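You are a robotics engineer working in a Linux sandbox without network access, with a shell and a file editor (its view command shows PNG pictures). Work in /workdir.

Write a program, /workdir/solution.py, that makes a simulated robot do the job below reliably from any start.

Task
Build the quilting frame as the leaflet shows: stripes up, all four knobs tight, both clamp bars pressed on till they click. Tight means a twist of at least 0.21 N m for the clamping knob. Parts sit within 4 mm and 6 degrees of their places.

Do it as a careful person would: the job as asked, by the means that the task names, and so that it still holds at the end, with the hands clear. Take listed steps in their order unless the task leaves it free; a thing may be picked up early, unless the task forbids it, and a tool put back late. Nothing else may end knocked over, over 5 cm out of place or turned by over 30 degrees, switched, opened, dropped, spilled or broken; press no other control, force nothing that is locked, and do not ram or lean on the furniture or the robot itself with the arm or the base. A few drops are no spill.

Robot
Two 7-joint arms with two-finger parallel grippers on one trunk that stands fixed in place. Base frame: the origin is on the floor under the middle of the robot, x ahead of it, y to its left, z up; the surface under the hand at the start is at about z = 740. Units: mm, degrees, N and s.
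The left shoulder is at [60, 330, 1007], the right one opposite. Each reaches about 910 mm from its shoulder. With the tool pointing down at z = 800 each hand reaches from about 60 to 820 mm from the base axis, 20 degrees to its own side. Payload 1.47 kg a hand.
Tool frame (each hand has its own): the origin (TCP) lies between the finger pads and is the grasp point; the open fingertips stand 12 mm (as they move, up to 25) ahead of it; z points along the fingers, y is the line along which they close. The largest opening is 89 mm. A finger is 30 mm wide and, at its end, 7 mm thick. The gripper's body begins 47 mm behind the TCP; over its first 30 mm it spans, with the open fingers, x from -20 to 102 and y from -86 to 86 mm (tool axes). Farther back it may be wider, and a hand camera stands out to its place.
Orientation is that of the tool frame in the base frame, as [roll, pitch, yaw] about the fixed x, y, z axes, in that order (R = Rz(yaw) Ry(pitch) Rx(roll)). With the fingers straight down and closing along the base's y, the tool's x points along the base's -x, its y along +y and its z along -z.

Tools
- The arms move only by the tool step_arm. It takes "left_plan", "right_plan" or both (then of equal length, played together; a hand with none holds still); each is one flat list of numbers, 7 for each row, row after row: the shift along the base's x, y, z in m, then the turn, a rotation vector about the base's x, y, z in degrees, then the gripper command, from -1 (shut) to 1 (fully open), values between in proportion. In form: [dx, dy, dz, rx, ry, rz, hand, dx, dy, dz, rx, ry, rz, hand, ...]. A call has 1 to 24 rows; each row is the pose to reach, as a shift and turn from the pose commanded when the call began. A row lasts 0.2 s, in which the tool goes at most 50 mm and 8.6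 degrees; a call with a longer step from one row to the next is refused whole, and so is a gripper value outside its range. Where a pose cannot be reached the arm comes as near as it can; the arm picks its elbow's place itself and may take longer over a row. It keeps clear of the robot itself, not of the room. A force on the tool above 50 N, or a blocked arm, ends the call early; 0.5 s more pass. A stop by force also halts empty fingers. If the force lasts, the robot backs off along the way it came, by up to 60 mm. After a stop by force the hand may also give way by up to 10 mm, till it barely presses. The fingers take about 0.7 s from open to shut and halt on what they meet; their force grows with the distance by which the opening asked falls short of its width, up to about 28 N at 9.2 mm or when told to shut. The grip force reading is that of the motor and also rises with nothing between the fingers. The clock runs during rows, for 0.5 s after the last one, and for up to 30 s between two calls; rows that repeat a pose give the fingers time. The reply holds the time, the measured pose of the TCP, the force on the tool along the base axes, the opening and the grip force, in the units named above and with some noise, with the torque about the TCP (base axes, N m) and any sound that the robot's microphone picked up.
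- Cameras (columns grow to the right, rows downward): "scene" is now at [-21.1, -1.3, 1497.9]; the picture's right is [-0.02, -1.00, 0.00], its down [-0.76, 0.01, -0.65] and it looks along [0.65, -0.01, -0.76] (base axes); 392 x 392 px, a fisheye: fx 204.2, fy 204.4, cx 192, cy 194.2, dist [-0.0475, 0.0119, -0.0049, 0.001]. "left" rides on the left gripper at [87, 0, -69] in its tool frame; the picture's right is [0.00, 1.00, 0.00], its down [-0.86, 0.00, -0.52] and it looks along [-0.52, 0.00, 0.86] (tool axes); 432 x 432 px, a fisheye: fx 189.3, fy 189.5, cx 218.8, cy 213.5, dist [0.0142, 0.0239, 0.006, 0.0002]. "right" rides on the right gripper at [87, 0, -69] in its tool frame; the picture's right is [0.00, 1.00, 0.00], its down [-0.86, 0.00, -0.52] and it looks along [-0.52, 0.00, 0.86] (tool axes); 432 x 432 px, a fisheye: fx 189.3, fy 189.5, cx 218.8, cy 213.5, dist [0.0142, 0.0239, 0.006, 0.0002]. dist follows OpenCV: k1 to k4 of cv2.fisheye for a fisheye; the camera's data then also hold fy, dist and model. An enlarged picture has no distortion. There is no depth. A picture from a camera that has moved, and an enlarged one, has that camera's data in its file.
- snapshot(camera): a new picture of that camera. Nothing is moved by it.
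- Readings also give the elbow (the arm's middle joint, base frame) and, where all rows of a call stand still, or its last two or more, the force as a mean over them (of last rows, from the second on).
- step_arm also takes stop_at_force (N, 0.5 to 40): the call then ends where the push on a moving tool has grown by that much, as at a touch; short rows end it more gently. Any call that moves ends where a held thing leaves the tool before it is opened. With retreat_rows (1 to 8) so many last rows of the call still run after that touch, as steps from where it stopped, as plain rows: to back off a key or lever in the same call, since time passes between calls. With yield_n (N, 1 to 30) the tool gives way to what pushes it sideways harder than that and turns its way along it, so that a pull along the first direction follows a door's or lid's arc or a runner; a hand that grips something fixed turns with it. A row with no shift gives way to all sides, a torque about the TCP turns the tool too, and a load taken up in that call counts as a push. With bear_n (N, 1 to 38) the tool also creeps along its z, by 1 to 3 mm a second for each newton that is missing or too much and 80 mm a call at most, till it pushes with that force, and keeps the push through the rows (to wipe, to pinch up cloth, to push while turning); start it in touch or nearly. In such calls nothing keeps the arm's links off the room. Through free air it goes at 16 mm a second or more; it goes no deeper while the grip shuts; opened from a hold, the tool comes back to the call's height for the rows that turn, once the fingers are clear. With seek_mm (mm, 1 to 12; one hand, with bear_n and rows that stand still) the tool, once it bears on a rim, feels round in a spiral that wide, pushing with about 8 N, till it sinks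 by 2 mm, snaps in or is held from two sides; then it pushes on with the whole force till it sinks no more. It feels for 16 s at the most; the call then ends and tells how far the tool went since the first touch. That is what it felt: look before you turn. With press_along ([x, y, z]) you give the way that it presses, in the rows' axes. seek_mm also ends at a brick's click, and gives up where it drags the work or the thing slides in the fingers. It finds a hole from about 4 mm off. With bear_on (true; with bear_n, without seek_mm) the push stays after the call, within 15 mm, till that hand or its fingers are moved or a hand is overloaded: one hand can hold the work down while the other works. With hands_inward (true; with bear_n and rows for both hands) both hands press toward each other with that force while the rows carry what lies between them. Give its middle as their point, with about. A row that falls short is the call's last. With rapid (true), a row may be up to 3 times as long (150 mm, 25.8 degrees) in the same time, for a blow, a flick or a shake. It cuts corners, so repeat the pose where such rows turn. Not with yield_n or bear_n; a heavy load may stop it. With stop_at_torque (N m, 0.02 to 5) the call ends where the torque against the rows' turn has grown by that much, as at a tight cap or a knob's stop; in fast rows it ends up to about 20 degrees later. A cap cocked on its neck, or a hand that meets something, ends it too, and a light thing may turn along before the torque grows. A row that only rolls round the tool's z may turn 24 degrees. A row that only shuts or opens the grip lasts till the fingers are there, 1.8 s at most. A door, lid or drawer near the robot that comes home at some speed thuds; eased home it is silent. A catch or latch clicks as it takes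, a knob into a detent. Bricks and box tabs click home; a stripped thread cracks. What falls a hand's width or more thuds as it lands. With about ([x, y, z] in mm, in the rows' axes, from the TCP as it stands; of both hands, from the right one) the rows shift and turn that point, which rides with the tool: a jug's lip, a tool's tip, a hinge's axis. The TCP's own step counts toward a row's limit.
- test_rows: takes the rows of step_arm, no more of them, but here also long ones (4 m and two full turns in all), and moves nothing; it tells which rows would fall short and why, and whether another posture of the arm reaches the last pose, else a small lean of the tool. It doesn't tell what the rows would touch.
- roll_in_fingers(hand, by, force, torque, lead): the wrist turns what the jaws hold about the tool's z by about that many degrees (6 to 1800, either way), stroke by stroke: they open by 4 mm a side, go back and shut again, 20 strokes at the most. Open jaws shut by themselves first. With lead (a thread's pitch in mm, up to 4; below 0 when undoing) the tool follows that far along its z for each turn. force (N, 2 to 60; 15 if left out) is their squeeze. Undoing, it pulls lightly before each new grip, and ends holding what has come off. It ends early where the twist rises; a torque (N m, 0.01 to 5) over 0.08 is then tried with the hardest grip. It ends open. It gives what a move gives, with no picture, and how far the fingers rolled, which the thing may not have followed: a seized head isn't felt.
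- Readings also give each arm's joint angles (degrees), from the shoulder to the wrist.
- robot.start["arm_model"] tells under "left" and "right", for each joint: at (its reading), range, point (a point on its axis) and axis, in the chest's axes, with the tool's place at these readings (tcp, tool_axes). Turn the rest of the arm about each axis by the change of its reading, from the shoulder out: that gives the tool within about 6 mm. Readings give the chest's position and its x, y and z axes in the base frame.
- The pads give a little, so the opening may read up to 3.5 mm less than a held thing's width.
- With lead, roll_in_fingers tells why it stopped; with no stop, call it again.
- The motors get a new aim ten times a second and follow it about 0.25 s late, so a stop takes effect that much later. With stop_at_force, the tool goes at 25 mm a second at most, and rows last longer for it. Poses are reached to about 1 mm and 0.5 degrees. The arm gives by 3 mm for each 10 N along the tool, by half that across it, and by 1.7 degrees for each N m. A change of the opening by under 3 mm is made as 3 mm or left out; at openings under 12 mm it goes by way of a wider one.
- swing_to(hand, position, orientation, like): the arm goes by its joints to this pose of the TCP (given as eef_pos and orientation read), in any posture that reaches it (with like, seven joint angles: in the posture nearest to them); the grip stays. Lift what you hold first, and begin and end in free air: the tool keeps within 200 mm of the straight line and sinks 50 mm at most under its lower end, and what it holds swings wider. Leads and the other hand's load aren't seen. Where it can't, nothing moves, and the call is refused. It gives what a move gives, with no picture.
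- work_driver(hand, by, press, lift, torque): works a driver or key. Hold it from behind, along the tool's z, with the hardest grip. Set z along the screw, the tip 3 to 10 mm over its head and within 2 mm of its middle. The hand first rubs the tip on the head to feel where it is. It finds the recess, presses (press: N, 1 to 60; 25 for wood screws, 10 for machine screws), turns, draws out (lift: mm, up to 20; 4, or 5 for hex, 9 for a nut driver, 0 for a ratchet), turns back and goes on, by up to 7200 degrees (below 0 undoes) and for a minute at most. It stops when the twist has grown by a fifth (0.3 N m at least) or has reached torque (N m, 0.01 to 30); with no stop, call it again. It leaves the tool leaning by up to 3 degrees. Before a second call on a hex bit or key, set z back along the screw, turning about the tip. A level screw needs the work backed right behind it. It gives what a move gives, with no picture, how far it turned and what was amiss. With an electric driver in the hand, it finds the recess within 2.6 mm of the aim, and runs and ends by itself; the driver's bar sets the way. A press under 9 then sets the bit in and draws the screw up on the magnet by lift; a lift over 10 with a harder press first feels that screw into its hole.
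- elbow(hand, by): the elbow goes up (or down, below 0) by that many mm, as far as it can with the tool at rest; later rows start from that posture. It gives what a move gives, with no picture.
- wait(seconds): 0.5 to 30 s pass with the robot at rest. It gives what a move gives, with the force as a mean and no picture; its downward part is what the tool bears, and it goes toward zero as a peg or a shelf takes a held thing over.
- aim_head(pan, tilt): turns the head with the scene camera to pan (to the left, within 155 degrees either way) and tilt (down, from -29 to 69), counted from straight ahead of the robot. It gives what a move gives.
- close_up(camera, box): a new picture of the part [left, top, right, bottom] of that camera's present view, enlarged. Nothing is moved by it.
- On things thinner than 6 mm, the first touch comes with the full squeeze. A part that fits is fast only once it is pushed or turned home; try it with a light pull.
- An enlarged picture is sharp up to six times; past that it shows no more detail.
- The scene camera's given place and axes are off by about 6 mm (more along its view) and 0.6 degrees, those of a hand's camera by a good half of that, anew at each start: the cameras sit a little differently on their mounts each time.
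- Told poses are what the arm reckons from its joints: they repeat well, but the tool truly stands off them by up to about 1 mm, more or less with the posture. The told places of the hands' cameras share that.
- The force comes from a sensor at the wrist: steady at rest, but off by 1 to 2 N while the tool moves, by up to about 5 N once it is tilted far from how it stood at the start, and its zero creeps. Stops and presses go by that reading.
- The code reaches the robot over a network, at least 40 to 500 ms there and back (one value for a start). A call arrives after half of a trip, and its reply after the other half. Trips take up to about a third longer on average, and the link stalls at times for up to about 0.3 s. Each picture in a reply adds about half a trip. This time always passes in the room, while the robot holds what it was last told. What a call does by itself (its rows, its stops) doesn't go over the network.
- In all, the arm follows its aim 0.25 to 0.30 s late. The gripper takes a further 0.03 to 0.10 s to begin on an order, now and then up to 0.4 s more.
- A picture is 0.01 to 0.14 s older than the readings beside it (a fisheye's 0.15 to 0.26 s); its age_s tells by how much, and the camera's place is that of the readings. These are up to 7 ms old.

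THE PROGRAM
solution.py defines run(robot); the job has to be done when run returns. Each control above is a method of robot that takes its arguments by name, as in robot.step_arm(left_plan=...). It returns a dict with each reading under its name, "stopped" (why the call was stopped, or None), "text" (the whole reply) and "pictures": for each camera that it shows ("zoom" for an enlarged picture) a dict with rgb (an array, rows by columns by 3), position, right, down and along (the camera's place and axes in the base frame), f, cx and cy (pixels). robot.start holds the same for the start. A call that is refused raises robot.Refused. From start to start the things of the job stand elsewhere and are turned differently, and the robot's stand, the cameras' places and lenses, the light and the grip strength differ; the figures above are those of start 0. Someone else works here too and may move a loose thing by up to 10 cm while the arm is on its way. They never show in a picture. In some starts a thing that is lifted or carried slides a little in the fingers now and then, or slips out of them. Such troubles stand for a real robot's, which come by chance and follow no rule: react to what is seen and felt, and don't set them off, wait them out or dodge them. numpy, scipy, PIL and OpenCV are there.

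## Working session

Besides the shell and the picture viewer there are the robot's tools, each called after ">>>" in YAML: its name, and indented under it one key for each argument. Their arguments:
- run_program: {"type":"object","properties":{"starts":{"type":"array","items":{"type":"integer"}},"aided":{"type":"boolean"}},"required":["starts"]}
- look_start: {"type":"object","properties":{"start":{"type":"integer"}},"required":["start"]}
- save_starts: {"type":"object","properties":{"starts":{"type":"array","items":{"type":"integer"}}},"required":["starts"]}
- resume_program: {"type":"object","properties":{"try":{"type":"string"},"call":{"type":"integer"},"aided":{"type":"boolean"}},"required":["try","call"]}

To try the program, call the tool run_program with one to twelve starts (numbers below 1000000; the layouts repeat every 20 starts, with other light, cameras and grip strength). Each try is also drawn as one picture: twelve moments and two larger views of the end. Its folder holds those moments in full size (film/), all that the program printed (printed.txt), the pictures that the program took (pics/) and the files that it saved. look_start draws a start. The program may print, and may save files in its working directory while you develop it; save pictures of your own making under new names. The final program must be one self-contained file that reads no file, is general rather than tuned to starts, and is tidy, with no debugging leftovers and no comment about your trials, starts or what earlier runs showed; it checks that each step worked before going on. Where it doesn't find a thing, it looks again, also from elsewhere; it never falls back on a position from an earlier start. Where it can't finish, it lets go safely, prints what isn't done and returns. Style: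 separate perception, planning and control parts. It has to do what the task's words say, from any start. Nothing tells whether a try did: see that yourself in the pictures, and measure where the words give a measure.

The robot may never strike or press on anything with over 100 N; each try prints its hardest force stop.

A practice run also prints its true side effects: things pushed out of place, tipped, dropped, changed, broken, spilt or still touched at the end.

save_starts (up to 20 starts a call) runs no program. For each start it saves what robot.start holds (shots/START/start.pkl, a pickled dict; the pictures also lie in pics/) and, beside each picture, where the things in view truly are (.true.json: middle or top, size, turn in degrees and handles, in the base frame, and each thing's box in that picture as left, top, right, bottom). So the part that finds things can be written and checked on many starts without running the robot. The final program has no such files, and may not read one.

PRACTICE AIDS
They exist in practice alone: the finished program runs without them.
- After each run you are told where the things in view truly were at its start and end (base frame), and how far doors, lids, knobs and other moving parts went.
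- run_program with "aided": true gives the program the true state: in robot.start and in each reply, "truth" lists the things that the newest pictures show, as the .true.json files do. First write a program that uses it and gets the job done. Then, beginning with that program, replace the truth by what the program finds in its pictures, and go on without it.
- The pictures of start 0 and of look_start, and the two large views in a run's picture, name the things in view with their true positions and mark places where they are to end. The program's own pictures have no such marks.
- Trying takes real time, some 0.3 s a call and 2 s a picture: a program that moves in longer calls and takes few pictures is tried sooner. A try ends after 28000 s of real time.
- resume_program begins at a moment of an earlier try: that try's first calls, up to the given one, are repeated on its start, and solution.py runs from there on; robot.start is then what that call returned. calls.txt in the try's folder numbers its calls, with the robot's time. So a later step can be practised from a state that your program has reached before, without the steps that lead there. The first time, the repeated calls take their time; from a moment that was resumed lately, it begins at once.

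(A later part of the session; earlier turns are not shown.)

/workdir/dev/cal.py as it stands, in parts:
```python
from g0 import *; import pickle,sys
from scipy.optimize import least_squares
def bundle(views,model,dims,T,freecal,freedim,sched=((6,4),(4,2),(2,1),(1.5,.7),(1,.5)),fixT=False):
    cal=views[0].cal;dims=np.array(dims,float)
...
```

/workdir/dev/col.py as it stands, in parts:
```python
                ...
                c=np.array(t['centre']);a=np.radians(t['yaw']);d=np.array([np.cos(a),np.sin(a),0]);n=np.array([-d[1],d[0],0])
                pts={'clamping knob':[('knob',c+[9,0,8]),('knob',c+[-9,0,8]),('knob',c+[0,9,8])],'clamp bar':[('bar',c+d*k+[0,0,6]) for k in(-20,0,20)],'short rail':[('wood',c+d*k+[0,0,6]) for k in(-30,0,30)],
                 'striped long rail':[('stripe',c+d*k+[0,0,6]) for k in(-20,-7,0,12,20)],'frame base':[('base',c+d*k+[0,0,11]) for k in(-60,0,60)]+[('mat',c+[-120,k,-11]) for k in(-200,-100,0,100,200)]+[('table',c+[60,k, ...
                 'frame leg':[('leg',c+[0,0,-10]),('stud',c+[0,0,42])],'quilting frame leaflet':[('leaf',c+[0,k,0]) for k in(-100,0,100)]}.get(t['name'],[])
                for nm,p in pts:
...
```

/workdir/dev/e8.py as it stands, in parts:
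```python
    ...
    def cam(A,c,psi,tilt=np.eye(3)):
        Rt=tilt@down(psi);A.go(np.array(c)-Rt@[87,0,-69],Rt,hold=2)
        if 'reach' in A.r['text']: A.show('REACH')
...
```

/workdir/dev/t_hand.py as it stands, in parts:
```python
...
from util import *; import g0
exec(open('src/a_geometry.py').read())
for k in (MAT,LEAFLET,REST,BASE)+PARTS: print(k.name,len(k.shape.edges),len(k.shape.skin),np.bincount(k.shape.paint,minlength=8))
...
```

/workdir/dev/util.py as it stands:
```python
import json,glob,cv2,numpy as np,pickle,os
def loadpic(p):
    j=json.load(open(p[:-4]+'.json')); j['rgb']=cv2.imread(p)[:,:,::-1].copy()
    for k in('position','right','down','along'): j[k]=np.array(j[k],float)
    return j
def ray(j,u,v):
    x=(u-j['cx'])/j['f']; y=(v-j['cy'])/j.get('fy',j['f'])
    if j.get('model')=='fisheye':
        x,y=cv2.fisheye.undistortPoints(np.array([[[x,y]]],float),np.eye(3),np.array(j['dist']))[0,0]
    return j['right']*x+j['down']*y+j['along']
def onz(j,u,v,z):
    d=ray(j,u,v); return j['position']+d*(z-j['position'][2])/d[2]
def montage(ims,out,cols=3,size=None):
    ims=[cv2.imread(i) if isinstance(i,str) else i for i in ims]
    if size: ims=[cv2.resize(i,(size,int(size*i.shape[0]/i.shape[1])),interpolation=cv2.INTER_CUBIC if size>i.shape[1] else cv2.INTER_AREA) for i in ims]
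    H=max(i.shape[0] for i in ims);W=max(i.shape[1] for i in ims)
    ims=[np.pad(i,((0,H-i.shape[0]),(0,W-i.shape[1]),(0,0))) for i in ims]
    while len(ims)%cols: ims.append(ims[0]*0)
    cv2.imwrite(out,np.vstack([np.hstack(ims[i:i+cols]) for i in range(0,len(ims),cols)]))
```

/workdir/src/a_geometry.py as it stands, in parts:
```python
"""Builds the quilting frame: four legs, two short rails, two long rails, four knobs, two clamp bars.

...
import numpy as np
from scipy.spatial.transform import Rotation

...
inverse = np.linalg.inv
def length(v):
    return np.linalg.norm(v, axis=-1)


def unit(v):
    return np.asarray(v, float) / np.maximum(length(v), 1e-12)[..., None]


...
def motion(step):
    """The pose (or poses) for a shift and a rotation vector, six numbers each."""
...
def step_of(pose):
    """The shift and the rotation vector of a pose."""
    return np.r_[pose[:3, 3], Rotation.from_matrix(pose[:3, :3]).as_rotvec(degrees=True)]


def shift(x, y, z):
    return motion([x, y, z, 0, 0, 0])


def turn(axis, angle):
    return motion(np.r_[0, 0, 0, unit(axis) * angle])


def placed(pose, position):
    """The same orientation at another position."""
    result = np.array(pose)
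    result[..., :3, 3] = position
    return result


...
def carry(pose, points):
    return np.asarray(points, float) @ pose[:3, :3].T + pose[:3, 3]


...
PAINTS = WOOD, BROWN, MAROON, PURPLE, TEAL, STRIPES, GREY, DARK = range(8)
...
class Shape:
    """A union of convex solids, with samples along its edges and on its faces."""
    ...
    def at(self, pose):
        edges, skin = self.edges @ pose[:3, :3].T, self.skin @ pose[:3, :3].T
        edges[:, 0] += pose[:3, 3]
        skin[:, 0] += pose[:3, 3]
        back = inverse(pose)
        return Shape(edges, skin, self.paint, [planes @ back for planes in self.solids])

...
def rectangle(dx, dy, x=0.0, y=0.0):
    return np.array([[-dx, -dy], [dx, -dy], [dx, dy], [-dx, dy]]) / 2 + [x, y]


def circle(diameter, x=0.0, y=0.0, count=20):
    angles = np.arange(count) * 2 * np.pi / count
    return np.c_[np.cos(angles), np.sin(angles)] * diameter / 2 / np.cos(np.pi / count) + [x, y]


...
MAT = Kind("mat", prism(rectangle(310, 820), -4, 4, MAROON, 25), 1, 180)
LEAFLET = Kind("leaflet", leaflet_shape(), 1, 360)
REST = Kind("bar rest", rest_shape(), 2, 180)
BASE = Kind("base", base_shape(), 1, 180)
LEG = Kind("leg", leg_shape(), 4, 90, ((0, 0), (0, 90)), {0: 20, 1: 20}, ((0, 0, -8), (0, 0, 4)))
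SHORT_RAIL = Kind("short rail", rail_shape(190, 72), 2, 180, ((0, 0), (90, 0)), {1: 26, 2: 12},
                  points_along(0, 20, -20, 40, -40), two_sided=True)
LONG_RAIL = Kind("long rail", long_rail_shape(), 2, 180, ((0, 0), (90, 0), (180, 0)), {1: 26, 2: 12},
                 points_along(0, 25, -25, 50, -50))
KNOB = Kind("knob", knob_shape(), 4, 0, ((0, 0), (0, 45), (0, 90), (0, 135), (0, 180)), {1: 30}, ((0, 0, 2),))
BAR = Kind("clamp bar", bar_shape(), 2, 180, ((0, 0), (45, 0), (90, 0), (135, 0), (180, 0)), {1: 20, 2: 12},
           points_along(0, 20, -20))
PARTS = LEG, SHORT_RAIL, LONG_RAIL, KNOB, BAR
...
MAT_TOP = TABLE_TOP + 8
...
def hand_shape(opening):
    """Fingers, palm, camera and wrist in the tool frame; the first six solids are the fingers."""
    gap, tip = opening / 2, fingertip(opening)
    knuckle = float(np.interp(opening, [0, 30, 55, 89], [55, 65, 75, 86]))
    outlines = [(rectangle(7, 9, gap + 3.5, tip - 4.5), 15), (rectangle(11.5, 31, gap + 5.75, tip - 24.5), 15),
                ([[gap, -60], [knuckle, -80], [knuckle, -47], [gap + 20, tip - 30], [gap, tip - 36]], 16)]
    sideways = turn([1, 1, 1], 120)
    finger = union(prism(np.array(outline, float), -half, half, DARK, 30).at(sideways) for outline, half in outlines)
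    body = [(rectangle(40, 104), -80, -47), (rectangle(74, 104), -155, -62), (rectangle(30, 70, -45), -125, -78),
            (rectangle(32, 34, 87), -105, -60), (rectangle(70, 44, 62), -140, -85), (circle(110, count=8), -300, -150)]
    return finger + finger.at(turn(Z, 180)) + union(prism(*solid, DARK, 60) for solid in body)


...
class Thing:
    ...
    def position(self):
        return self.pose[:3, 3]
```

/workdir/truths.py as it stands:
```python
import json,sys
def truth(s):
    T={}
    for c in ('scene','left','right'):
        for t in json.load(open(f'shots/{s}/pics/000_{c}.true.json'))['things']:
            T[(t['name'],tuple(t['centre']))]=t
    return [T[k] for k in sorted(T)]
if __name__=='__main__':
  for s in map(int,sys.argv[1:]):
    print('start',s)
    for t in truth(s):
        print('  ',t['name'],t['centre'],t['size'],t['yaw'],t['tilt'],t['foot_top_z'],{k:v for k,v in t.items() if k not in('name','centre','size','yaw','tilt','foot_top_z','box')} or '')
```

View /workdir/m0.png

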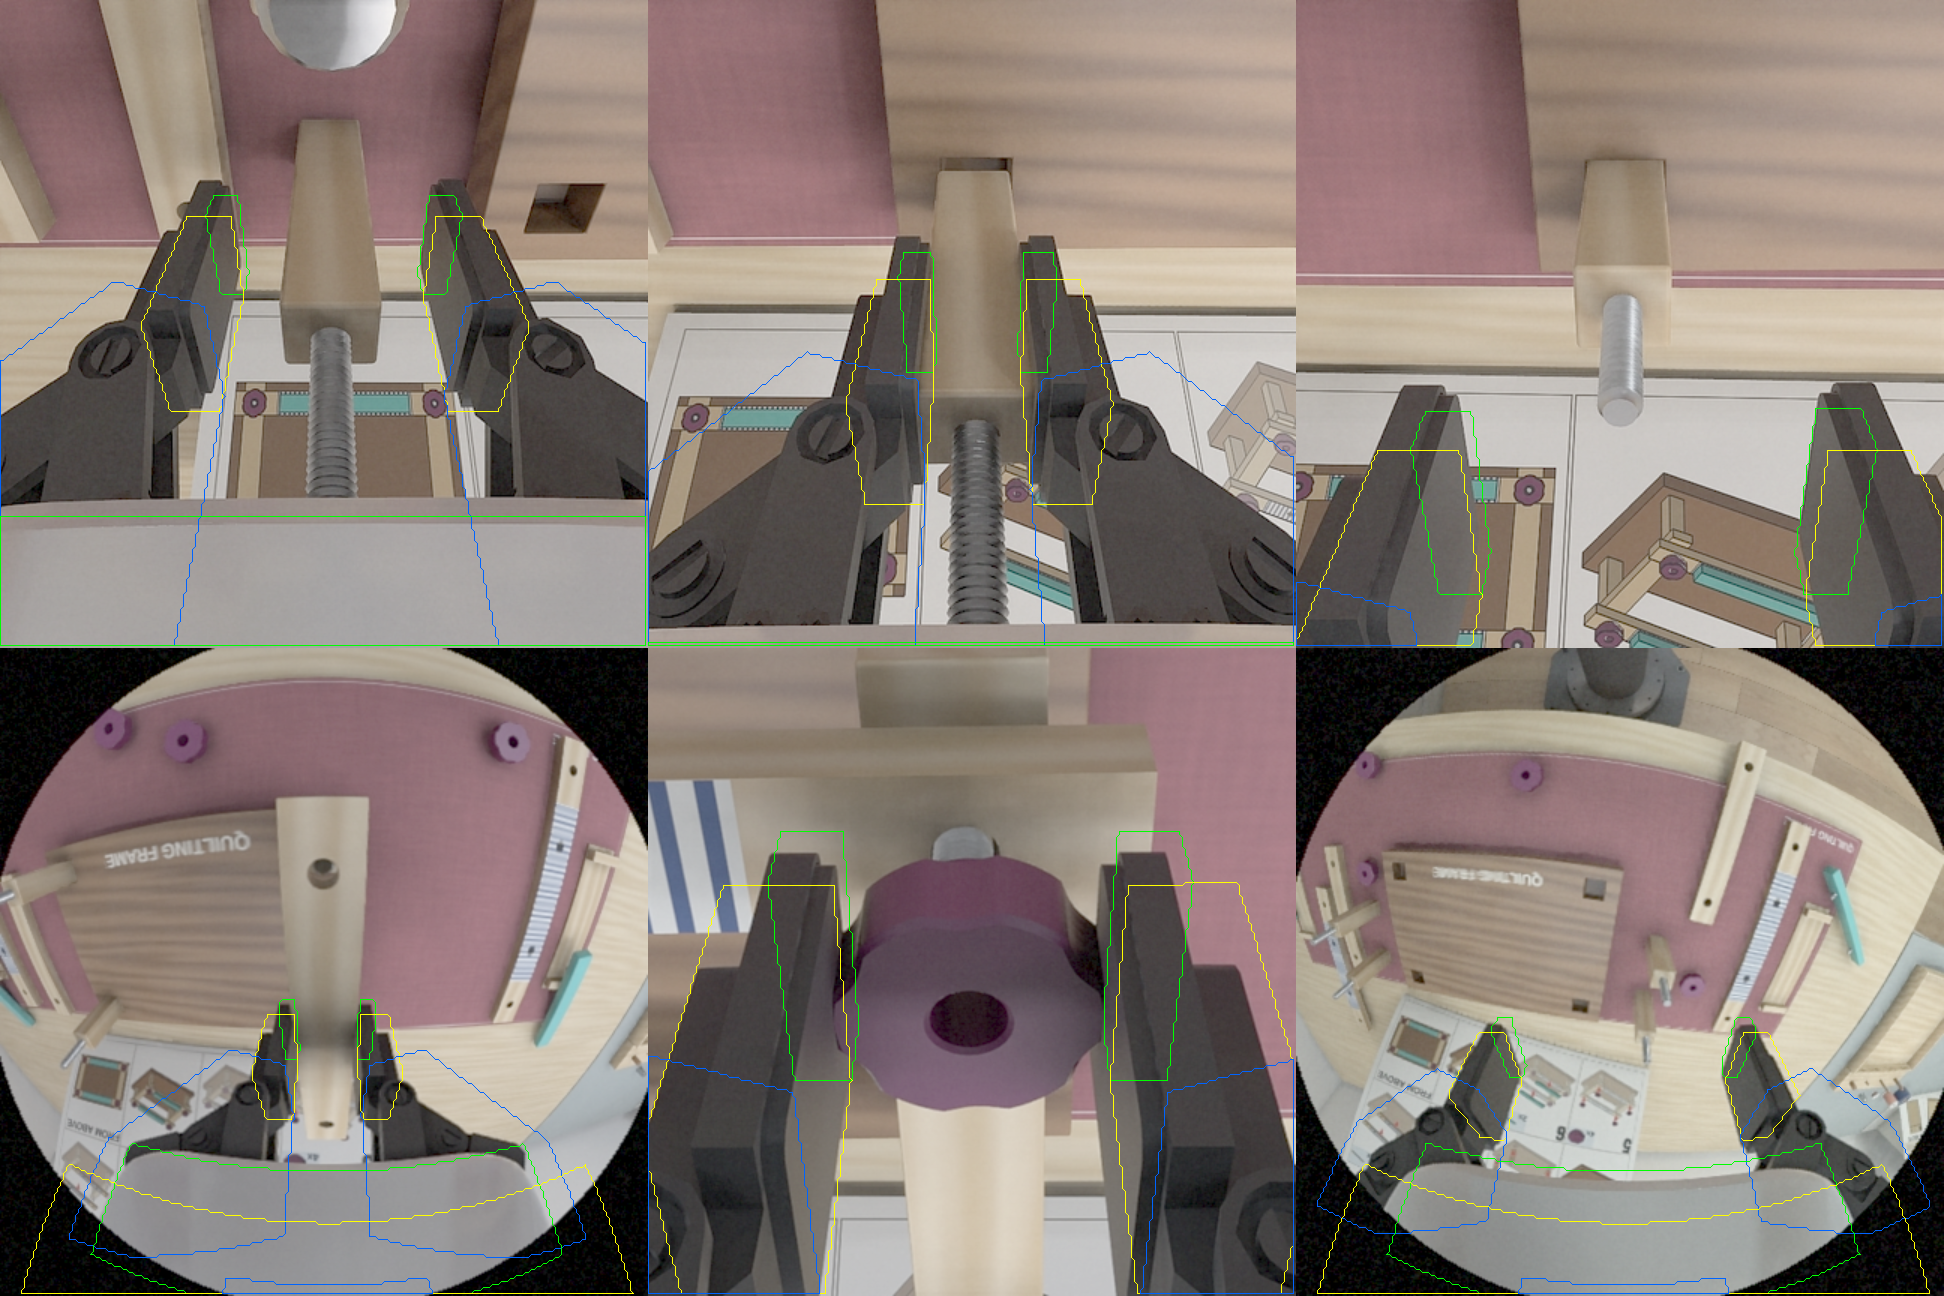

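```bash
cd /workdir/src && python3 - <<'E'
s=open('a_geometry.py').read()
s=s.replace("""[(rectangle(7, 9, gap + 3.5, tip - 4.5), 15), (rectangle(11.5, 31, gap + 5.75, tip - 24.5), 15),
                ([[gap, -60], [knuckle, -80], [knuckle, -47], [gap + 20, tip - 30], [gap, tip - 36]], 16)]""","""[(rectangle(7, 12, gap + 3.5, tip - 6), 15), (rectangle(11.5, 28, gap + 5.75, tip - 26), 15),
                ([[gap + 2, -60], [knuckle, -80], [knuckle, -47], [gap + 18, tip - 36], [gap + 2, tip - 38]], 16)]""")
s=s.replace("from scipy.spatial.transform","from scipy.optimize import least_squares\nfrom scipy.spatial.transform")
open('a_geometry.py','w').write(s)
E
cat > b_perception.py <<'E'

# ======================================================================================
# Perception: fitting the models to pictures
# ======================================================================================

RANDOM = np.random.default_rng(0)
DIRECTIONS = 8                      # edge directions told apart
LEVELS = 5                          # sizes of the evidence maps, each half of the one before
UNKNOWN = 0.3                       # evidence where the picture shows nothing of the table
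MAT_COLOUR = np.array([0, 0.36, 0.26], np.float32)
ON_FLAT = np.array([1, 1, 0.02, 0, 0, 1])       # the freedom of a thing that lies flat


def ramp(value, low, high):
    return np.clip((value - low) / (high - low), 0, 1)


def log_colours(rgb):
    """Brightness, warmth (red over blue) and magenta (red and blue over green) of each pixel."""
    red, green, blue = np.log(cv2.GaussianBlur(rgb.astype(np.float32), (0, 0), 0.7) + 12).transpose(2, 0, 1)
    return np.dstack([(red + green + blue) / 3, red - blue, (red + blue) / 2 - green])


def colour_cast(rgb):
    """The camera's colour cast, judged by the mat; None where too little of it is in view."""
    colours = log_colours(rgb).reshape(-1, 3)
    mat = colours[(colours[:, 2] > 0.17) & (colours[:, 1] > 0.1)]
    return (np.median(mat, 0) - MAT_COLOUR) * np.float32([0, 1, 1]) if len(mat) > 0.03 * len(colours) else None


def paint_maps(colours, hole_pixels):
    """How much each pixel looks like each paint."""
    bright, warm, magenta = colours.transpose(2, 0, 1)
    violet = magenta - 0.7 * warm
    size = int(hole_pixels) | 1
    dent = cv2.morphologyEx(bright, cv2.MORPH_BLACKHAT, np.ones((size, size), np.uint8))
    timber = ramp(warm, 0.08, 0.2) * ramp(magenta, 0.13, 0.06)
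    neutral = ramp(abs(magenta), 0.13, 0.07)
    return [timber * ramp(magenta, 0.06, -0.02), timber * ramp(magenta, -0.08, -0.03),
            ramp(magenta, 0.1, 0.18) * ramp(violet, 0.2, 0.1), ramp(magenta, 0.1, 0.2) * ramp(violet, 0.09, 0.2),
            ramp(-magenta - 0.5 * warm, 0.1, 0.3) * ramp(magenta, -0.05, -0.13), neutral * ramp(warm, 0.1, -0.03),
            neutral * ramp(warm, 0.25, 0.12) * ramp(warm, -0.45, -0.3), ramp(dent, 0.12, 0.4)]


def edge_maps(image):
    """How strong an edge runs through each pixel in each direction."""
    dx, dy = (cv2.Sobel(image, cv2.CV_32F, *order, scale=1 / 8) for order in ((1, 0), (0, 1)))
    xx, yy, xy = (dx * dx).sum(2), (dy * dy).sum(2), (dx * dy).sum(2)
    strength = np.sqrt(xx + yy)
    crest = ramp(strength / (cv2.dilate(strength, np.ones((3, 3))) + 1e-6), 0.5, 0.85)
    strength, across = ramp(strength, 0.012, 0.06) * crest, np.arctan2(2 * xy, xx - yy)
    return [strength * ramp(-np.cos(across - 2 * np.pi * k / DIRECTIONS), 0.55, 0.9) for k in range(DIRECTIONS)]


def blocked(eye, points, solids, margin):
    """Which points lie behind one of the solids, each grown by the margin, as seen from the eye."""
    rays = points - eye
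    result = np.zeros(len(points), bool)
    for planes in solids:
        height, rate = planes[:, :3] @ eye + planes[:, 3] - margin, rays @ planes[:, :3].T
        meet = -height / np.where(abs(rate) < 1e-9, 1e-9, rate)
        result |= np.where(rate <= -1e-9, meet, 0).max(1) < np.where(rate > -1e-9, meet, 1).min(1).clip(max=1)
    return result


def camera_pose(picture):
    axes = np.array([picture[name] for name in ("right", "down", "along")], float).T
    pose = shift(*picture["position"])
    pose[:3, :3] = Rotation.from_matrix(axes).as_matrix()
    return pose


def fisheye_pixels(picture, rays):
    """Where rays, given in the camera's axes, fall in a fisheye picture."""
    radius = np.maximum(length(rays[..., :2]), 1e-9)
    angle = np.arctan2(radius, rays[..., 2])
    scale = angle * np.polyval(np.r_[picture["dist"][::-1], 1], np.minimum(angle, 1.5) ** 2) / radius
    return rays[..., :2] * scale[..., None] * [picture["f"], picture["fy"]] + [picture["cx"], picture["cy"]]


class View:
    """A pinhole picture with maps of its edges and paints."""

    def __init__(self, colours, camera, focal, centre, distance, hand=(), shown=True):
        self.camera, self.eye, self.focal, self.centre = camera, camera[:3, 3], focal, np.array(centre)
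        self.hand = list(hand)
        self.image = colours * np.float32([1, 1, 2])
        self.size = np.array(colours.shape[1::-1])
        coarse = self.rays(np.stack(np.meshgrid(*(np.arange(2, n, 4) for n in self.size)), -1))
        covered = blocked(self.eye, self.eye + 500 * coarse.reshape(-1, 3), self.hand, 1.0).reshape(coarse.shape[:2])
        self.shown = (cv2.resize(covered.astype(np.uint8), tuple(self.size)) == 0) & shown
        maps = np.dstack(edge_maps(self.image) + paint_maps(colours, 30 * focal / distance))
        maps[~self.shown] = UNKNOWN
        maps[[0, -1]] = maps[:, [0, -1]] = UNKNOWN
        self.maps = [(255 * maps).astype(np.uint8)]
        for _ in range(1, LEVELS):
            self.maps.append(cv2.pyrDown(cv2.dilate(self.maps[-1], np.ones((3, 3)))))

    @classmethod
    def overhead(cls, picture, camera, cast, middle, hand=(), pixels=640, mm=1.4):
        """A fisheye picture redrawn as if it were taken straight down, around a point of the table."""
        eye = camera[:3, 3]
        level, height = placed(turn(X, 180), eye), eye[2] - MAT_TOP
        centre = pixels / 2 - (middle[:2] - eye[:2]) * [1, -1] / mm
        u, v = np.meshgrid(np.arange(pixels) - centre[0], np.arange(pixels) - centre[1])
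        source = fisheye_pixels(picture, np.dstack([u, -v, np.full(u.shape, -height / mm)]) @ camera[:3, :3])
        rgb = cv2.remap(picture["rgb"], source.astype(np.float32), None, cv2.INTER_CUBIC)
        side = len(picture["rgb"])
        shown = length(source - side / 2) < 0.48 * side
        return cls(log_colours(rgb) - cast, level, height / mm, centre, height, hand, shown)

    def rays(self, pixels):
        flat = (pixels - self.centre) / self.focal
        return unit(np.concatenate([flat, np.ones_like(flat[..., :1])], -1)) @ self.camera[:3, :3].T

    def project(self, points):
        local = (points - self.eye) @ self.camera[:3, :3]
        return local[..., :2] * (self.focal / np.maximum(local[..., 2:], 1)) + self.centre

    def scale(self, point):
        """Pixels for each mm at that point."""
        return self.focal / max((point - self.eye) @ self.camera[:3, 2], 30)

    def sees(self, points):
        pixels = self.project(points)
        inside = ((pixels > 3) & (pixels < self.size - 4)).all(-1)
        u, v = np.clip(pixels, 0, self.size - 1).astype(int).T
        return inside & self.shown[v, u]

    def evidence(self, pixels, channel, level):
        maps = self.maps[level]
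        cell = np.clip(pixels / 2 ** level + 0.5, 0, np.array(maps.shape[1::-1]) - 1).astype(np.int32)
        return maps[cell[..., 1], cell[..., 0], channel] / np.float32(255)

    def visible(self, shape, pose, others=()):
        """The shape cut down to the samples that this view shows."""
        def exposed(points):
            world = carry(pose, points)
            return self.sees(world) & ~blocked(eye, points, shape.solids, -0.4) & ~blocked(self.eye, world, others, -0.4)

        eye = carry(inverse(pose), self.eye)
        edges = shape.edges[outlined(shape.edges, eye)]
        skin = (unit(eye - shape.skin[:, 0]) * shape.skin[:, 1]).sum(1) > 0.15
        skin[skin] = exposed(shape.skin[skin, 0])
        return Shape(edges[exposed(edges[:, 0])], shape.skin[skin], shape.paint[skin], shape.solids)


def outlined(edges, eye):
    """Which edge samples show as a line from the eye (or eyes): outlines, and creases seen squarely."""
    sight = unit(eye[..., None, :] - edges[:, 0])
    first, second = (sight * edges[:, 2]).sum(-1), (sight * edges[:, 3]).sum(-1)
    bend = (edges[:, 2] * edges[:, 3]).sum(1)
    return (first * second < 0) | (np.minimum(first, second) > 0.2) & ((bend < 0.5) | (bend > 0.9999))


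def pixels_at(view, poses, points):
    return view.project(points @ poses[:, :3, :3].transpose(0, 2, 1) + poses[:, None, :3, 3])


def eyes_at(view, poses):
    return ((view.eye - poses[:, None, :3, 3]) @ poses[:, :3, :3])[:, 0]


def paint_score(view, shape, poses, level):
    """For each pose, how well the paints in the picture agree with the shape, from 0 to 1."""
    facing = eyes_at(view, poses) @ shape.skin[:, 1].T > (shape.skin[:, 0] * shape.skin[:, 1]).sum(1)
    weight = facing / np.bincount(shape.paint, minlength=len(PAINTS))[shape.paint] ** 0.75
    seen = view.evidence(pixels_at(view, poses, shape.skin[:, 0]), DIRECTIONS + shape.paint, level)
    return ((seen * weight).sum(1) + 0.1 * UNKNOWN) / (weight.sum(1) + 0.1)


def edge_score(view, shape, poses, level, weight):
    """For each pose, how much of the shape's edges the picture shows, from 0 to 1."""
    pixels = pixels_at(view, poses, shape.edges[:, 0])
    tangent = pixels_at(view, poses, shape.edges[:, 0] + shape.edges[:, 1]) - pixels
    direction = np.rint(np.arctan2(tangent[..., 1], tangent[..., 0]) * DIRECTIONS / np.pi).astype(int) % DIRECTIONS
    return ((view.evidence(pixels, direction, level) * weight).sum(1) + 3 * UNKNOWN) / (weight.sum(-1) + 3)


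def thinned(shape, edges, each_paint):
    """The shape with at most so many edge samples, and so many skin samples of each paint."""
    def some(indices, count):
        return RANDOM.permutation(indices)[:count]

    skin = np.concatenate([some(np.flatnonzero(shape.paint == paint), each_paint) for paint in PAINTS])
    return Shape(some(shape.edges, edges), shape.skin[skin], shape.paint[skin], shape.solids)


def climb(views, shape, pose, spread, others=()):
    """A random search, from wide to narrow, for the pose near this one that the views support best."""
    size = np.radians(length(shape.edges[:, 0]).mean())
    reach = max(spread[:3].max(), size * spread[5])
    rounds = int(np.clip(np.log(reach / 0.6) / np.log(1.35), 3, 12))
    for index in range(rounds):
        if index % 3 == 0:
            shown = [thinned(view.visible(shape, pose, others), 110, 16) for view in views]
        narrow = 1.35 ** -index
        steps = RANDOM.normal(size=(160, 6)) * spread * narrow
        steps[0] = 0
        poses, total = pose @ motion(steps), 0
        for view, part in zip(views, shown):
            level = int(np.clip(np.log2(reach * narrow * view.scale(pose[:3, 3]) / 1.5), 0, LEVELS - 1))
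            total += 2 * edge_score(view, part, poses, level, np.ones(len(part.edges)))
            total += paint_score(view, part, poses, max(level - 1, 0))
        pose = pose @ motion(steps[np.argsort(total)[-6:]].mean(0))
    return pose


def find_edges(view, edges, pose, window):
    """For each edge sample the picture's edge within the window: pixel, normal, pixels per mm and strength."""
    points, tangents = carry(pose, edges[:, 0]), edges[:, 1] @ pose[:3, :3].T
    pixels = view.project(points)
    tangent = unit(view.project(points + 0.1 * tangents) - pixels)
    normal = tangent[:, ::-1] * [-1, 1]
    aside = unit(np.cross(view.eye - points, tangents))
    scale = 10 * abs(((view.project(points + 0.1 * aside) - pixels) * normal).sum(1))
    window = np.maximum(window * scale, 1.2)[:, None]
    half = int(min(2 * window.max(), 40)) + 2
    offsets = np.arange(-half, half + 1.0)
    grid = (pixels[:, None, None] + offsets[:, None, None] * normal[:, None, None]
            + np.array([-1.5, 0, 1.5])[:, None] * tangent[:, None, None]).reshape(len(edges), -1, 2)
    profile = cv2.remap(view.image, grid.astype(np.float32), None, cv2.INTER_LINEAR, borderMode=cv2.BORDER_REPLICATE)
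    profile = profile.reshape(len(edges), -1, 3, 3).mean(2)
    slope = length(profile[:, 2:] - profile[:, :-2]) / 2
    before, here, after, offsets = slope[:, :-2], slope[:, 1:-1], slope[:, 2:], offsets[2:-2]
    merit = np.sqrt(np.minimum(here, 0.15)) * (here >= after) * (here > before) * np.exp(-0.5 * (offsets / window) ** 2)
    best = np.arange(len(edges)), merit.argmax(1)
    exact = 0.5 * (before[best] - after[best]) / np.minimum(before[best] - 2 * here[best] + after[best], -1e-6)
    found = pixels + (offsets[best[1]] + np.clip(exact, -0.5, 0.5))[:, None] * normal
    return found, normal, scale, ramp(here[best], 0.012, 0.06) * (merit[best] > 0)


def refine(views, shape, pose, spread, others=(), expected=None):
    """The pose that lays the shape's edges on those of the pictures, held near the expected one by the spread."""
    expected = pose if expected is None else expected
    nudges = motion(np.r_[np.zeros((1, 6)), 0.01 * np.eye(6)])
    for window in (2.0, 1.4, 1.0, 0.7, 0.5):
        shown = [(view, view.visible(shape, pose, others).edges) for view in views]
        matches = [(view, edges[:, 0], find_edges(view, edges, pose, window)) for view, edges in shown if len(edges)]
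        for _ in range(3):
            matrix = np.diag(1 / np.maximum(spread, 1e-3) ** 2)
            pull = -matrix @ step_of(inverse(expected) @ pose)
            for view, points, (found, normal, scale, strength) in matches:
                misses = ((pixels_at(view, pose @ nudges, points) - found) * normal).sum(-1) / scale
                slopes, noise = (misses[1:] - misses[0]) / 0.01, np.hypot(0.6, 1.0 / scale)
                weight = strength / noise ** 2 / (1 + (misses[0] / np.maximum(0.5 * window, 0.5 / scale)) ** 2)
                matrix += slopes * weight @ slopes.T
                pull -= slopes * weight @ misses[0]
            pose = pose @ motion(np.linalg.solve(matrix, pull))
    return pose


def support(views, shape, pose, others=()):
    """How well the views bear a pose out, from 0 to 1, and the weight of the evidence for it."""
    hits, paints = [np.zeros(0)], []
    for view in views:
        part = view.visible(shape, pose, others)
        if len(part.edges):
            found, _, scale, strength = find_edges(view, part.edges, pose, 0.5)
            miss = length(found - view.project(carry(pose, part.edges[:, 0])))
            hits.append(np.sqrt(strength) * ramp(miss / np.maximum(0.5 * scale, 0.8), 2, 1))
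            paints.append(paint_score(view, part, pose[None], 0)[0])
    hits = np.concatenate(hits)
    if len(hits) < 15:
        return 0.0, -np.inf
    paint = np.mean(paints)
    return float(hits.mean() * ramp(paint, 0.1, 0.65)), float((hits - 0.5).sum() + len(hits) * (paint - 0.8) / 2)


def freedom(kind, mm, degrees):
    """Spreads of a pose: so many mm each way, and no turn that moves the thing's ends much further."""
    extent = np.ptp(kind.shape.points, axis=0) / 2
    arms = np.array([max(extent[1:]), max(extent[::2]), max(extent[:2])])
    return np.r_[mm, mm, mm, np.minimum(degrees, np.degrees(1.5 * mm / arms))] * [1, 1, 1, 1, 1, kind.symmetry > 0]


def lying(kind, lay, yaw, floor):
    """The pose of a thing that lies in that way on a floor, over the origin."""
    pose = turn(Z, yaw) @ turn(Y, lay[1]) @ turn(X, lay[0])
    return placed(pose, [0, 0, floor - carry(pose, kind.shape.points)[:, 2].min()])


def sweep(view, kind, lay, floor, spots):
    """The best few poses of a thing that lies in one way, out of all headings and spots."""
    pose, shape = lying(kind, lay, 0, floor), kind.shape
    above = carry(inverse(pose), [0, 0, 1e6])
    edges, skin = (~blocked(above, part[:, 0], shape.solids, -0.4) for part in (shape.edges, shape.skin))
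    shape = Shape(shape.edges[edges], shape.skin[skin], shape.paint[skin], shape.solids)
    few, many = thinned(shape, 0, 12), thinned(shape, 160, 24)
    radius = length(carry(placed(pose, 0), shape.points)[:, :2]).max()
    circuit = kind.symmetry if lay == (0, 0) else 360
    level = 2 if radius < 200 else 3
    spots = np.c_[spots, np.full(len(spots), pose[2, 3])][::1 if radius < 200 else 3]
    paints = {paint for paint in shape.paint if paint != DARK}
    spots = spots[np.max([view.evidence(view.project(spots), DIRECTIONS + paint, 2) for paint in paints], 0) > 0.5]
    trials = [np.zeros((0, 4, 4))]
    for yaw in np.arange(0, circuit + 1e-3, min(np.degrees(2.5 * 2 ** level / radius), 30)):
        poses = placed(np.tile(turn(Z, yaw) @ pose, (len(spots), 1, 1)), spots)
        trials.append(poses[np.argsort(paint_score(view, few, poses, level - 1))[-250:]])
    poses = np.concatenate(trials)
    scores = np.concatenate([edge_score(view, many, chunk, level, outlined(many.edges, eyes_at(view, chunk)))
                             * paint_score(view, many, chunk, level - 1) for chunk in np.array_split(poses, 12)])
    best = []
    for index in np.argsort(-scores)[:600]:
        if all(length(poses[index, :3, 3] - other[:3, 3]) > 14 for other, _ in best):
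            best.append((poses[index], scores[index]))
    return best[:4 * kind.count]


def search(view, kind, spots, floors, others=(), lays=None):
    """Things of one kind that a wide view shows at these spots, the likeliest first."""
    starts = [start for lay in lays or kind.lays for floor in floors for start in sweep(view, kind, lay, floor, spots)]
    found = []
    for pose, _ in sorted(starts, key=lambda start: -start[1])[:5 * kind.count + 3]:
        spread = freedom(kind, 5, 12) * ([1, 1, 0.5, 0.5, 0.5, 1] if kind in PARTS else [1, 1, 0.2, 0, 0, 1])
        coarse = climb([view], kind.shape, pose, spread, others)
        pose = refine([view], kind.shape, coarse, spread / 2, others)
        shown = view.sees(carry(pose, kind.shape.edges[:, 0])).mean()
        found.append(Thing(kind, pose, support([view], kind.shape, pose, others)[0] * ramp(shown, 0.2, 0.9)))
    return sorted(found, key=lambda thing: -thing.score)

E
cd /workdir && cat > dev/lib.py <<'E'
import sys,time;sys.path.insert(0,'/workdir/dev')
from util import *
import pickle,glob
exec(open('/workdir/src/a_geometry.py').read());exec(open('/workdir/src/b_perception.py').read())
np.set_printoptions(precision=2,suppress=True,linewidth=200)
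NAMES={'frame base':BASE,'frame leg':LEG,'short rail':SHORT_RAIL,'striped long rail':LONG_RAIL,'clamping knob':KNOB,'clamp bar':BAR,'bar rest':REST,'red project board':MAT,'quilting frame leaflet':LEAFLET}
def toolpose(l):
    T=np.eye(4);T[:3,:3]=l['R'];T[:3,3]=l['p'];return T
def alltruth(L):
    T={}
    for l in L:
        for t in l['truth'] or []: T[(t['name'],tuple(np.round(np.array(t['centre'])/6)))]=t
    return [t for t in T.values() if t['name'] in NAMES]
def draw(view,things,rgb=None,s=1.5,others=()):
    if rgb is None:
        b,w,m=view.image.transpose(2,0,1);m=m/2;g=b-2*m/3;rgb=np.clip(np.exp(np.dstack([g+m+w/2,g,g+m-w/2]))-12,0,255)
    im=cv2.resize((np.sqrt(rgb[:,:,::-1]/255)*255).astype(np.uint8),None,fx=s,fy=s,interpolation=cv2.INTER_CUBIC)
    for t in things:
        e=view.visible(t.kind.shape,t.pose,others).edges
        for u,v in (view.project(carry(t.pose,e[:,0]))+.5)*s-.5: cv2.circle(im,(int(u*8),int(v*8)),8,(0,255,0) if t.score>.5 else (0,0,255),-1,cv2.LINE_AA,3)
        u,v=view.project(t.position)*s;cv2.putText(im,f'{t.kind.name[:3]}{t.score:.2f}',(int(u)+8,int(v)),0,.45,(0,255,255),1)
    return im
E
cat > dev/t_search.py <<'E'
from lib import *
ims=[]
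for r in sys.argv[1:]:
    L=pickle.load(open(glob.glob(f'/workdir/runs/*_start{r}/log.pkl')[-1],'rb'));TR=alltruth(L)
    B=[t for t in TR if t['name']=='frame base'][0]['centre']
    for l in [l for l in L if l['tag']=='survey' and 'box' not in l][::2]:
        pic=l['pic'];cam=camera_pose(pic);t0=time.time()
        v=View.overhead(pic,cam,colour_cast(pic['rgb']),cam[:3,3]+[60,0,0],hand_shape(89).at(toolpose(l)).solids[:8])
        g=np.stack(np.meshgrid(np.arange(-260,200,7.),np.arange(-560,560,7.)),-1).reshape(-1,2)+B[:2]
        g=g[v.sees(np.c_[g,np.full(len(g),755)])]
        out=[];print(r,l['side'],'view',round(time.time()-t0,2),len(g))
        for k in (MAT,LEAFLET,REST,BASE)+PARTS:
            t0=time.time();F=search(v,k,g,[740 if k in(MAT,LEAFLET) else 748]);sel=[]
            for f in F:
                if all(length(f.position-s.position)>20 for s in sel): sel.append(f)
            line=''
            for f in sel[:k.count+1]:
                d=min([length(np.array(t['centre'][:2])-f.position[:2]) for t in TR if NAMES[t['name']] is k]+[999]);line+=f' {f.score:.2f}({d:.0f})'
            print('  ',k.name,round(time.time()-t0,1),line);out+=[f for f in sel[:k.count] if f.score>.3]
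        ims.append(draw(v,out))
montage(ims,'/workdir/m0.png',2)
E
cd dev && python3 t_search.py 27 3
```

```text
27 left view 0.14 6998
   mat 0.5  0.21(64) 0.16(127)
   leaflet 0.4  0.10(999) 0.08(999)
   bar rest 0.4  0.60(7) 0.37(126) 0.33(306)
   base 0.6  0.82(1)
   leg 0.8  0.86(1) 0.76(7) 0.66(173) 0.65(84) 0.62(90)
   short rail 1.1  0.86(219) 0.72(5) 0.65(2)
   long rail 2.8  0.86(2) 0.68(97) 0.63(319)
   knob 0.5  0.96(1) 0.85(3) 0.77(1)
   clamp bar 1.5  0.79(9) 0.11(211) 0.00(181)
27 right view 0.12 7041
   mat 0.5  0.25(168) 0.22(228)
   leaflet 0.4  0.24(999) 0.20(999)
   bar rest 0.4  0.58(3) 0.53(406) 0.51(357)
   base 0.6  0.76(1)
   leg 0.8  0.92(2) 0.84(1) 0.64(102) 0.59(111) 0.58(60)
   short rail 1.1  0.75(252) 0.72(144) 0.69(4)
   long rail 3.0  0.83(2) 0.52(306) 0.47(306)
   knob 0.5  0.97(1) 0.96(3) 0.95(1) 0.48(8)
   clamp bar 1.6  0.69(9) 0.61(20) 0.32(364)
3 left view 0.13 7450
   mat 0.5  0.31(160) 0.30(140)
   leaflet 0.4  0.18(999) 0.10(999)
   bar rest 0.4  0.52(417) 0.42(371) 0.34(131)
   base 0.6  0.72(6) 0.19(229)
   leg 0.9  0.92(4) 0.70(169) 0.70(33) 0.69(53) 0.64(6)
   short rail 1.3  0.88(214) 0.79(4) 0.74(8)
   long rail 3.4  0.74(5) 0.60(310) 0.55(334)
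   knob 0.5  0.95(5) 0.90(4) 0.87(4) 0.79(5)
   clamp bar 1.7  0.74(2) 0.50(42) 0.30(255)
3 right view 0.13 7464
   mat 0.5  0.23(162) 0.21(166)
   leaflet 0.5  0.04(999) 0.03(999)
   bar rest 0.4  0.36(125) 0.28(53) 0.25(116)
   base 0.7  0.54(5) 0.15(229)
   leg 0.9  0.77(5) 0.66(238) 0.64(61) 0.63(7) 0.60(241)
   short rail 1.2  0.70(116) 0.64(7) 0.57(5)
   long rail 3.3  0.67(6) 0.46(335) 0.32(186)
   knob 0.5  0.83(3) 0.81(3) 0.72(2) 0.09(24)
   clamp bar 1.6  0.82(3) 0.68(23) 0.11(20)
```

View /workdir/m0.png

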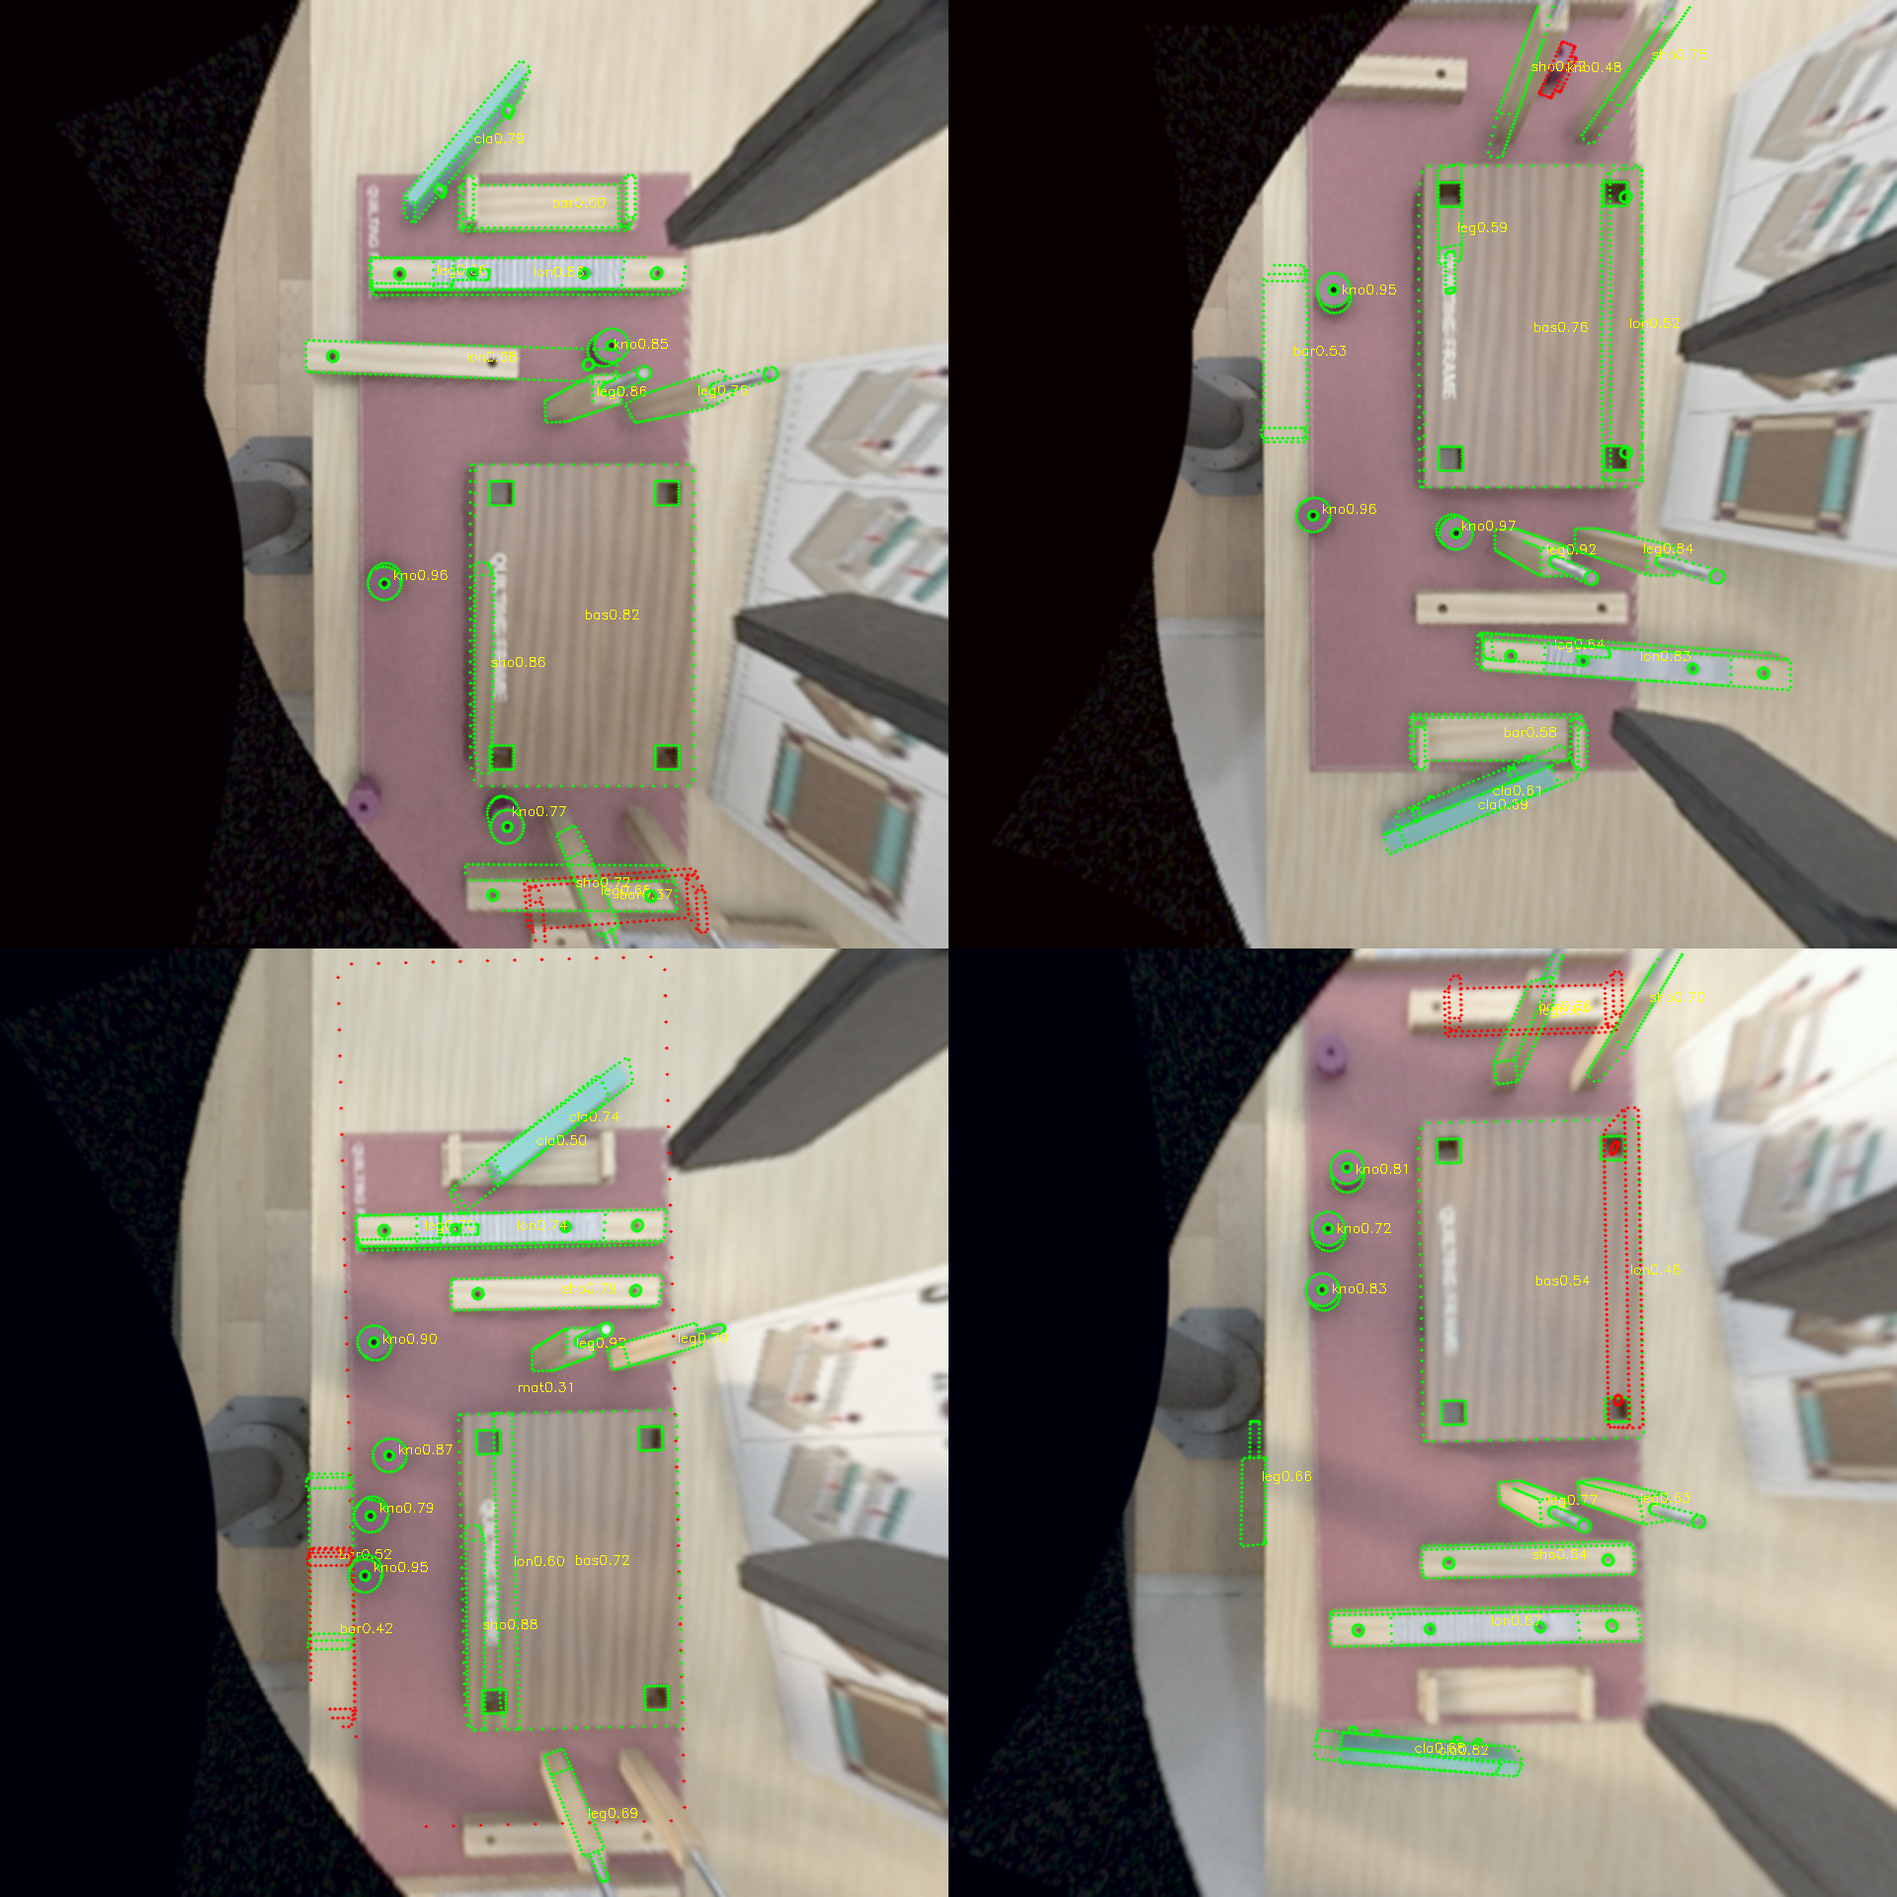

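```bash
cd /workdir && python3 - <<'E'
from truths import truth
import numpy as np
for s in range(20):
    T=truth(s);b=np.array([t for t in T if t['name']=='frame base'][0]['centre'])
    print(s,[(t['name'][:5],(np.array(t['centre'])-[b[0],b[1],0]).astype(int).tolist(),t['size'],t['yaw'],t['tilt']) for t in T if t['name'] in('quilting frame leaflet','red project board')+(('bar rest',) if s==0 else ())])
print(set(t['name'] for s in range(20) for t in truth(s)))
E
python3 - <<'E'
import sys;sys.path.insert(0,'/workdir/dev')
from util import *
ims=[cv2.imread(f'/workdir/shots/{s}/pics/000_{c}.png') for s in (1,7,12,17) for c in ('scene','left','right')]
montage(ims,'/workdir/m0.png',6,330)
E
```

```text
0 [('bar r', [-25, 375, 755], [40.0, 160.0, 14.0], -90.0, 0)]
1 []
2 [('red p', [-45, 0, 744], [820.0, 310.0, 8.0], -90.0, 0)]
3 []
4 []
5 []
6 [('red p', [-45, 0, 744], [820.0, 310.0, 8.0], -90.0, 0)]
7 []
8 []
9 [('red p', [-45, 1, 744], [820.0, 310.0, 8.0], -92.0, 0)]
10 []
11 []
12 [('red p', [-45, 0, 744], [820.0, 310.0, 8.0], -89.0, 0)]
13 []
14 [('red p', [-45, 0, 744], [820.0, 310.0, 8.0], -90.0, 0)]
15 []
16 [('red p', [-45, -2, 744], [820.0, 310.0, 8.0], -88.0, 0)]
17 []
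18 [('red p', [-45, -1, 744], [820.0, 310.0, 8.0], -89.0, 0)]
19 []
{'striped long rail', 'frame leg', 'frame base', 'red project board', 'short rail', 'clamp bar', 'clamping knob', 'bar rest'}
```

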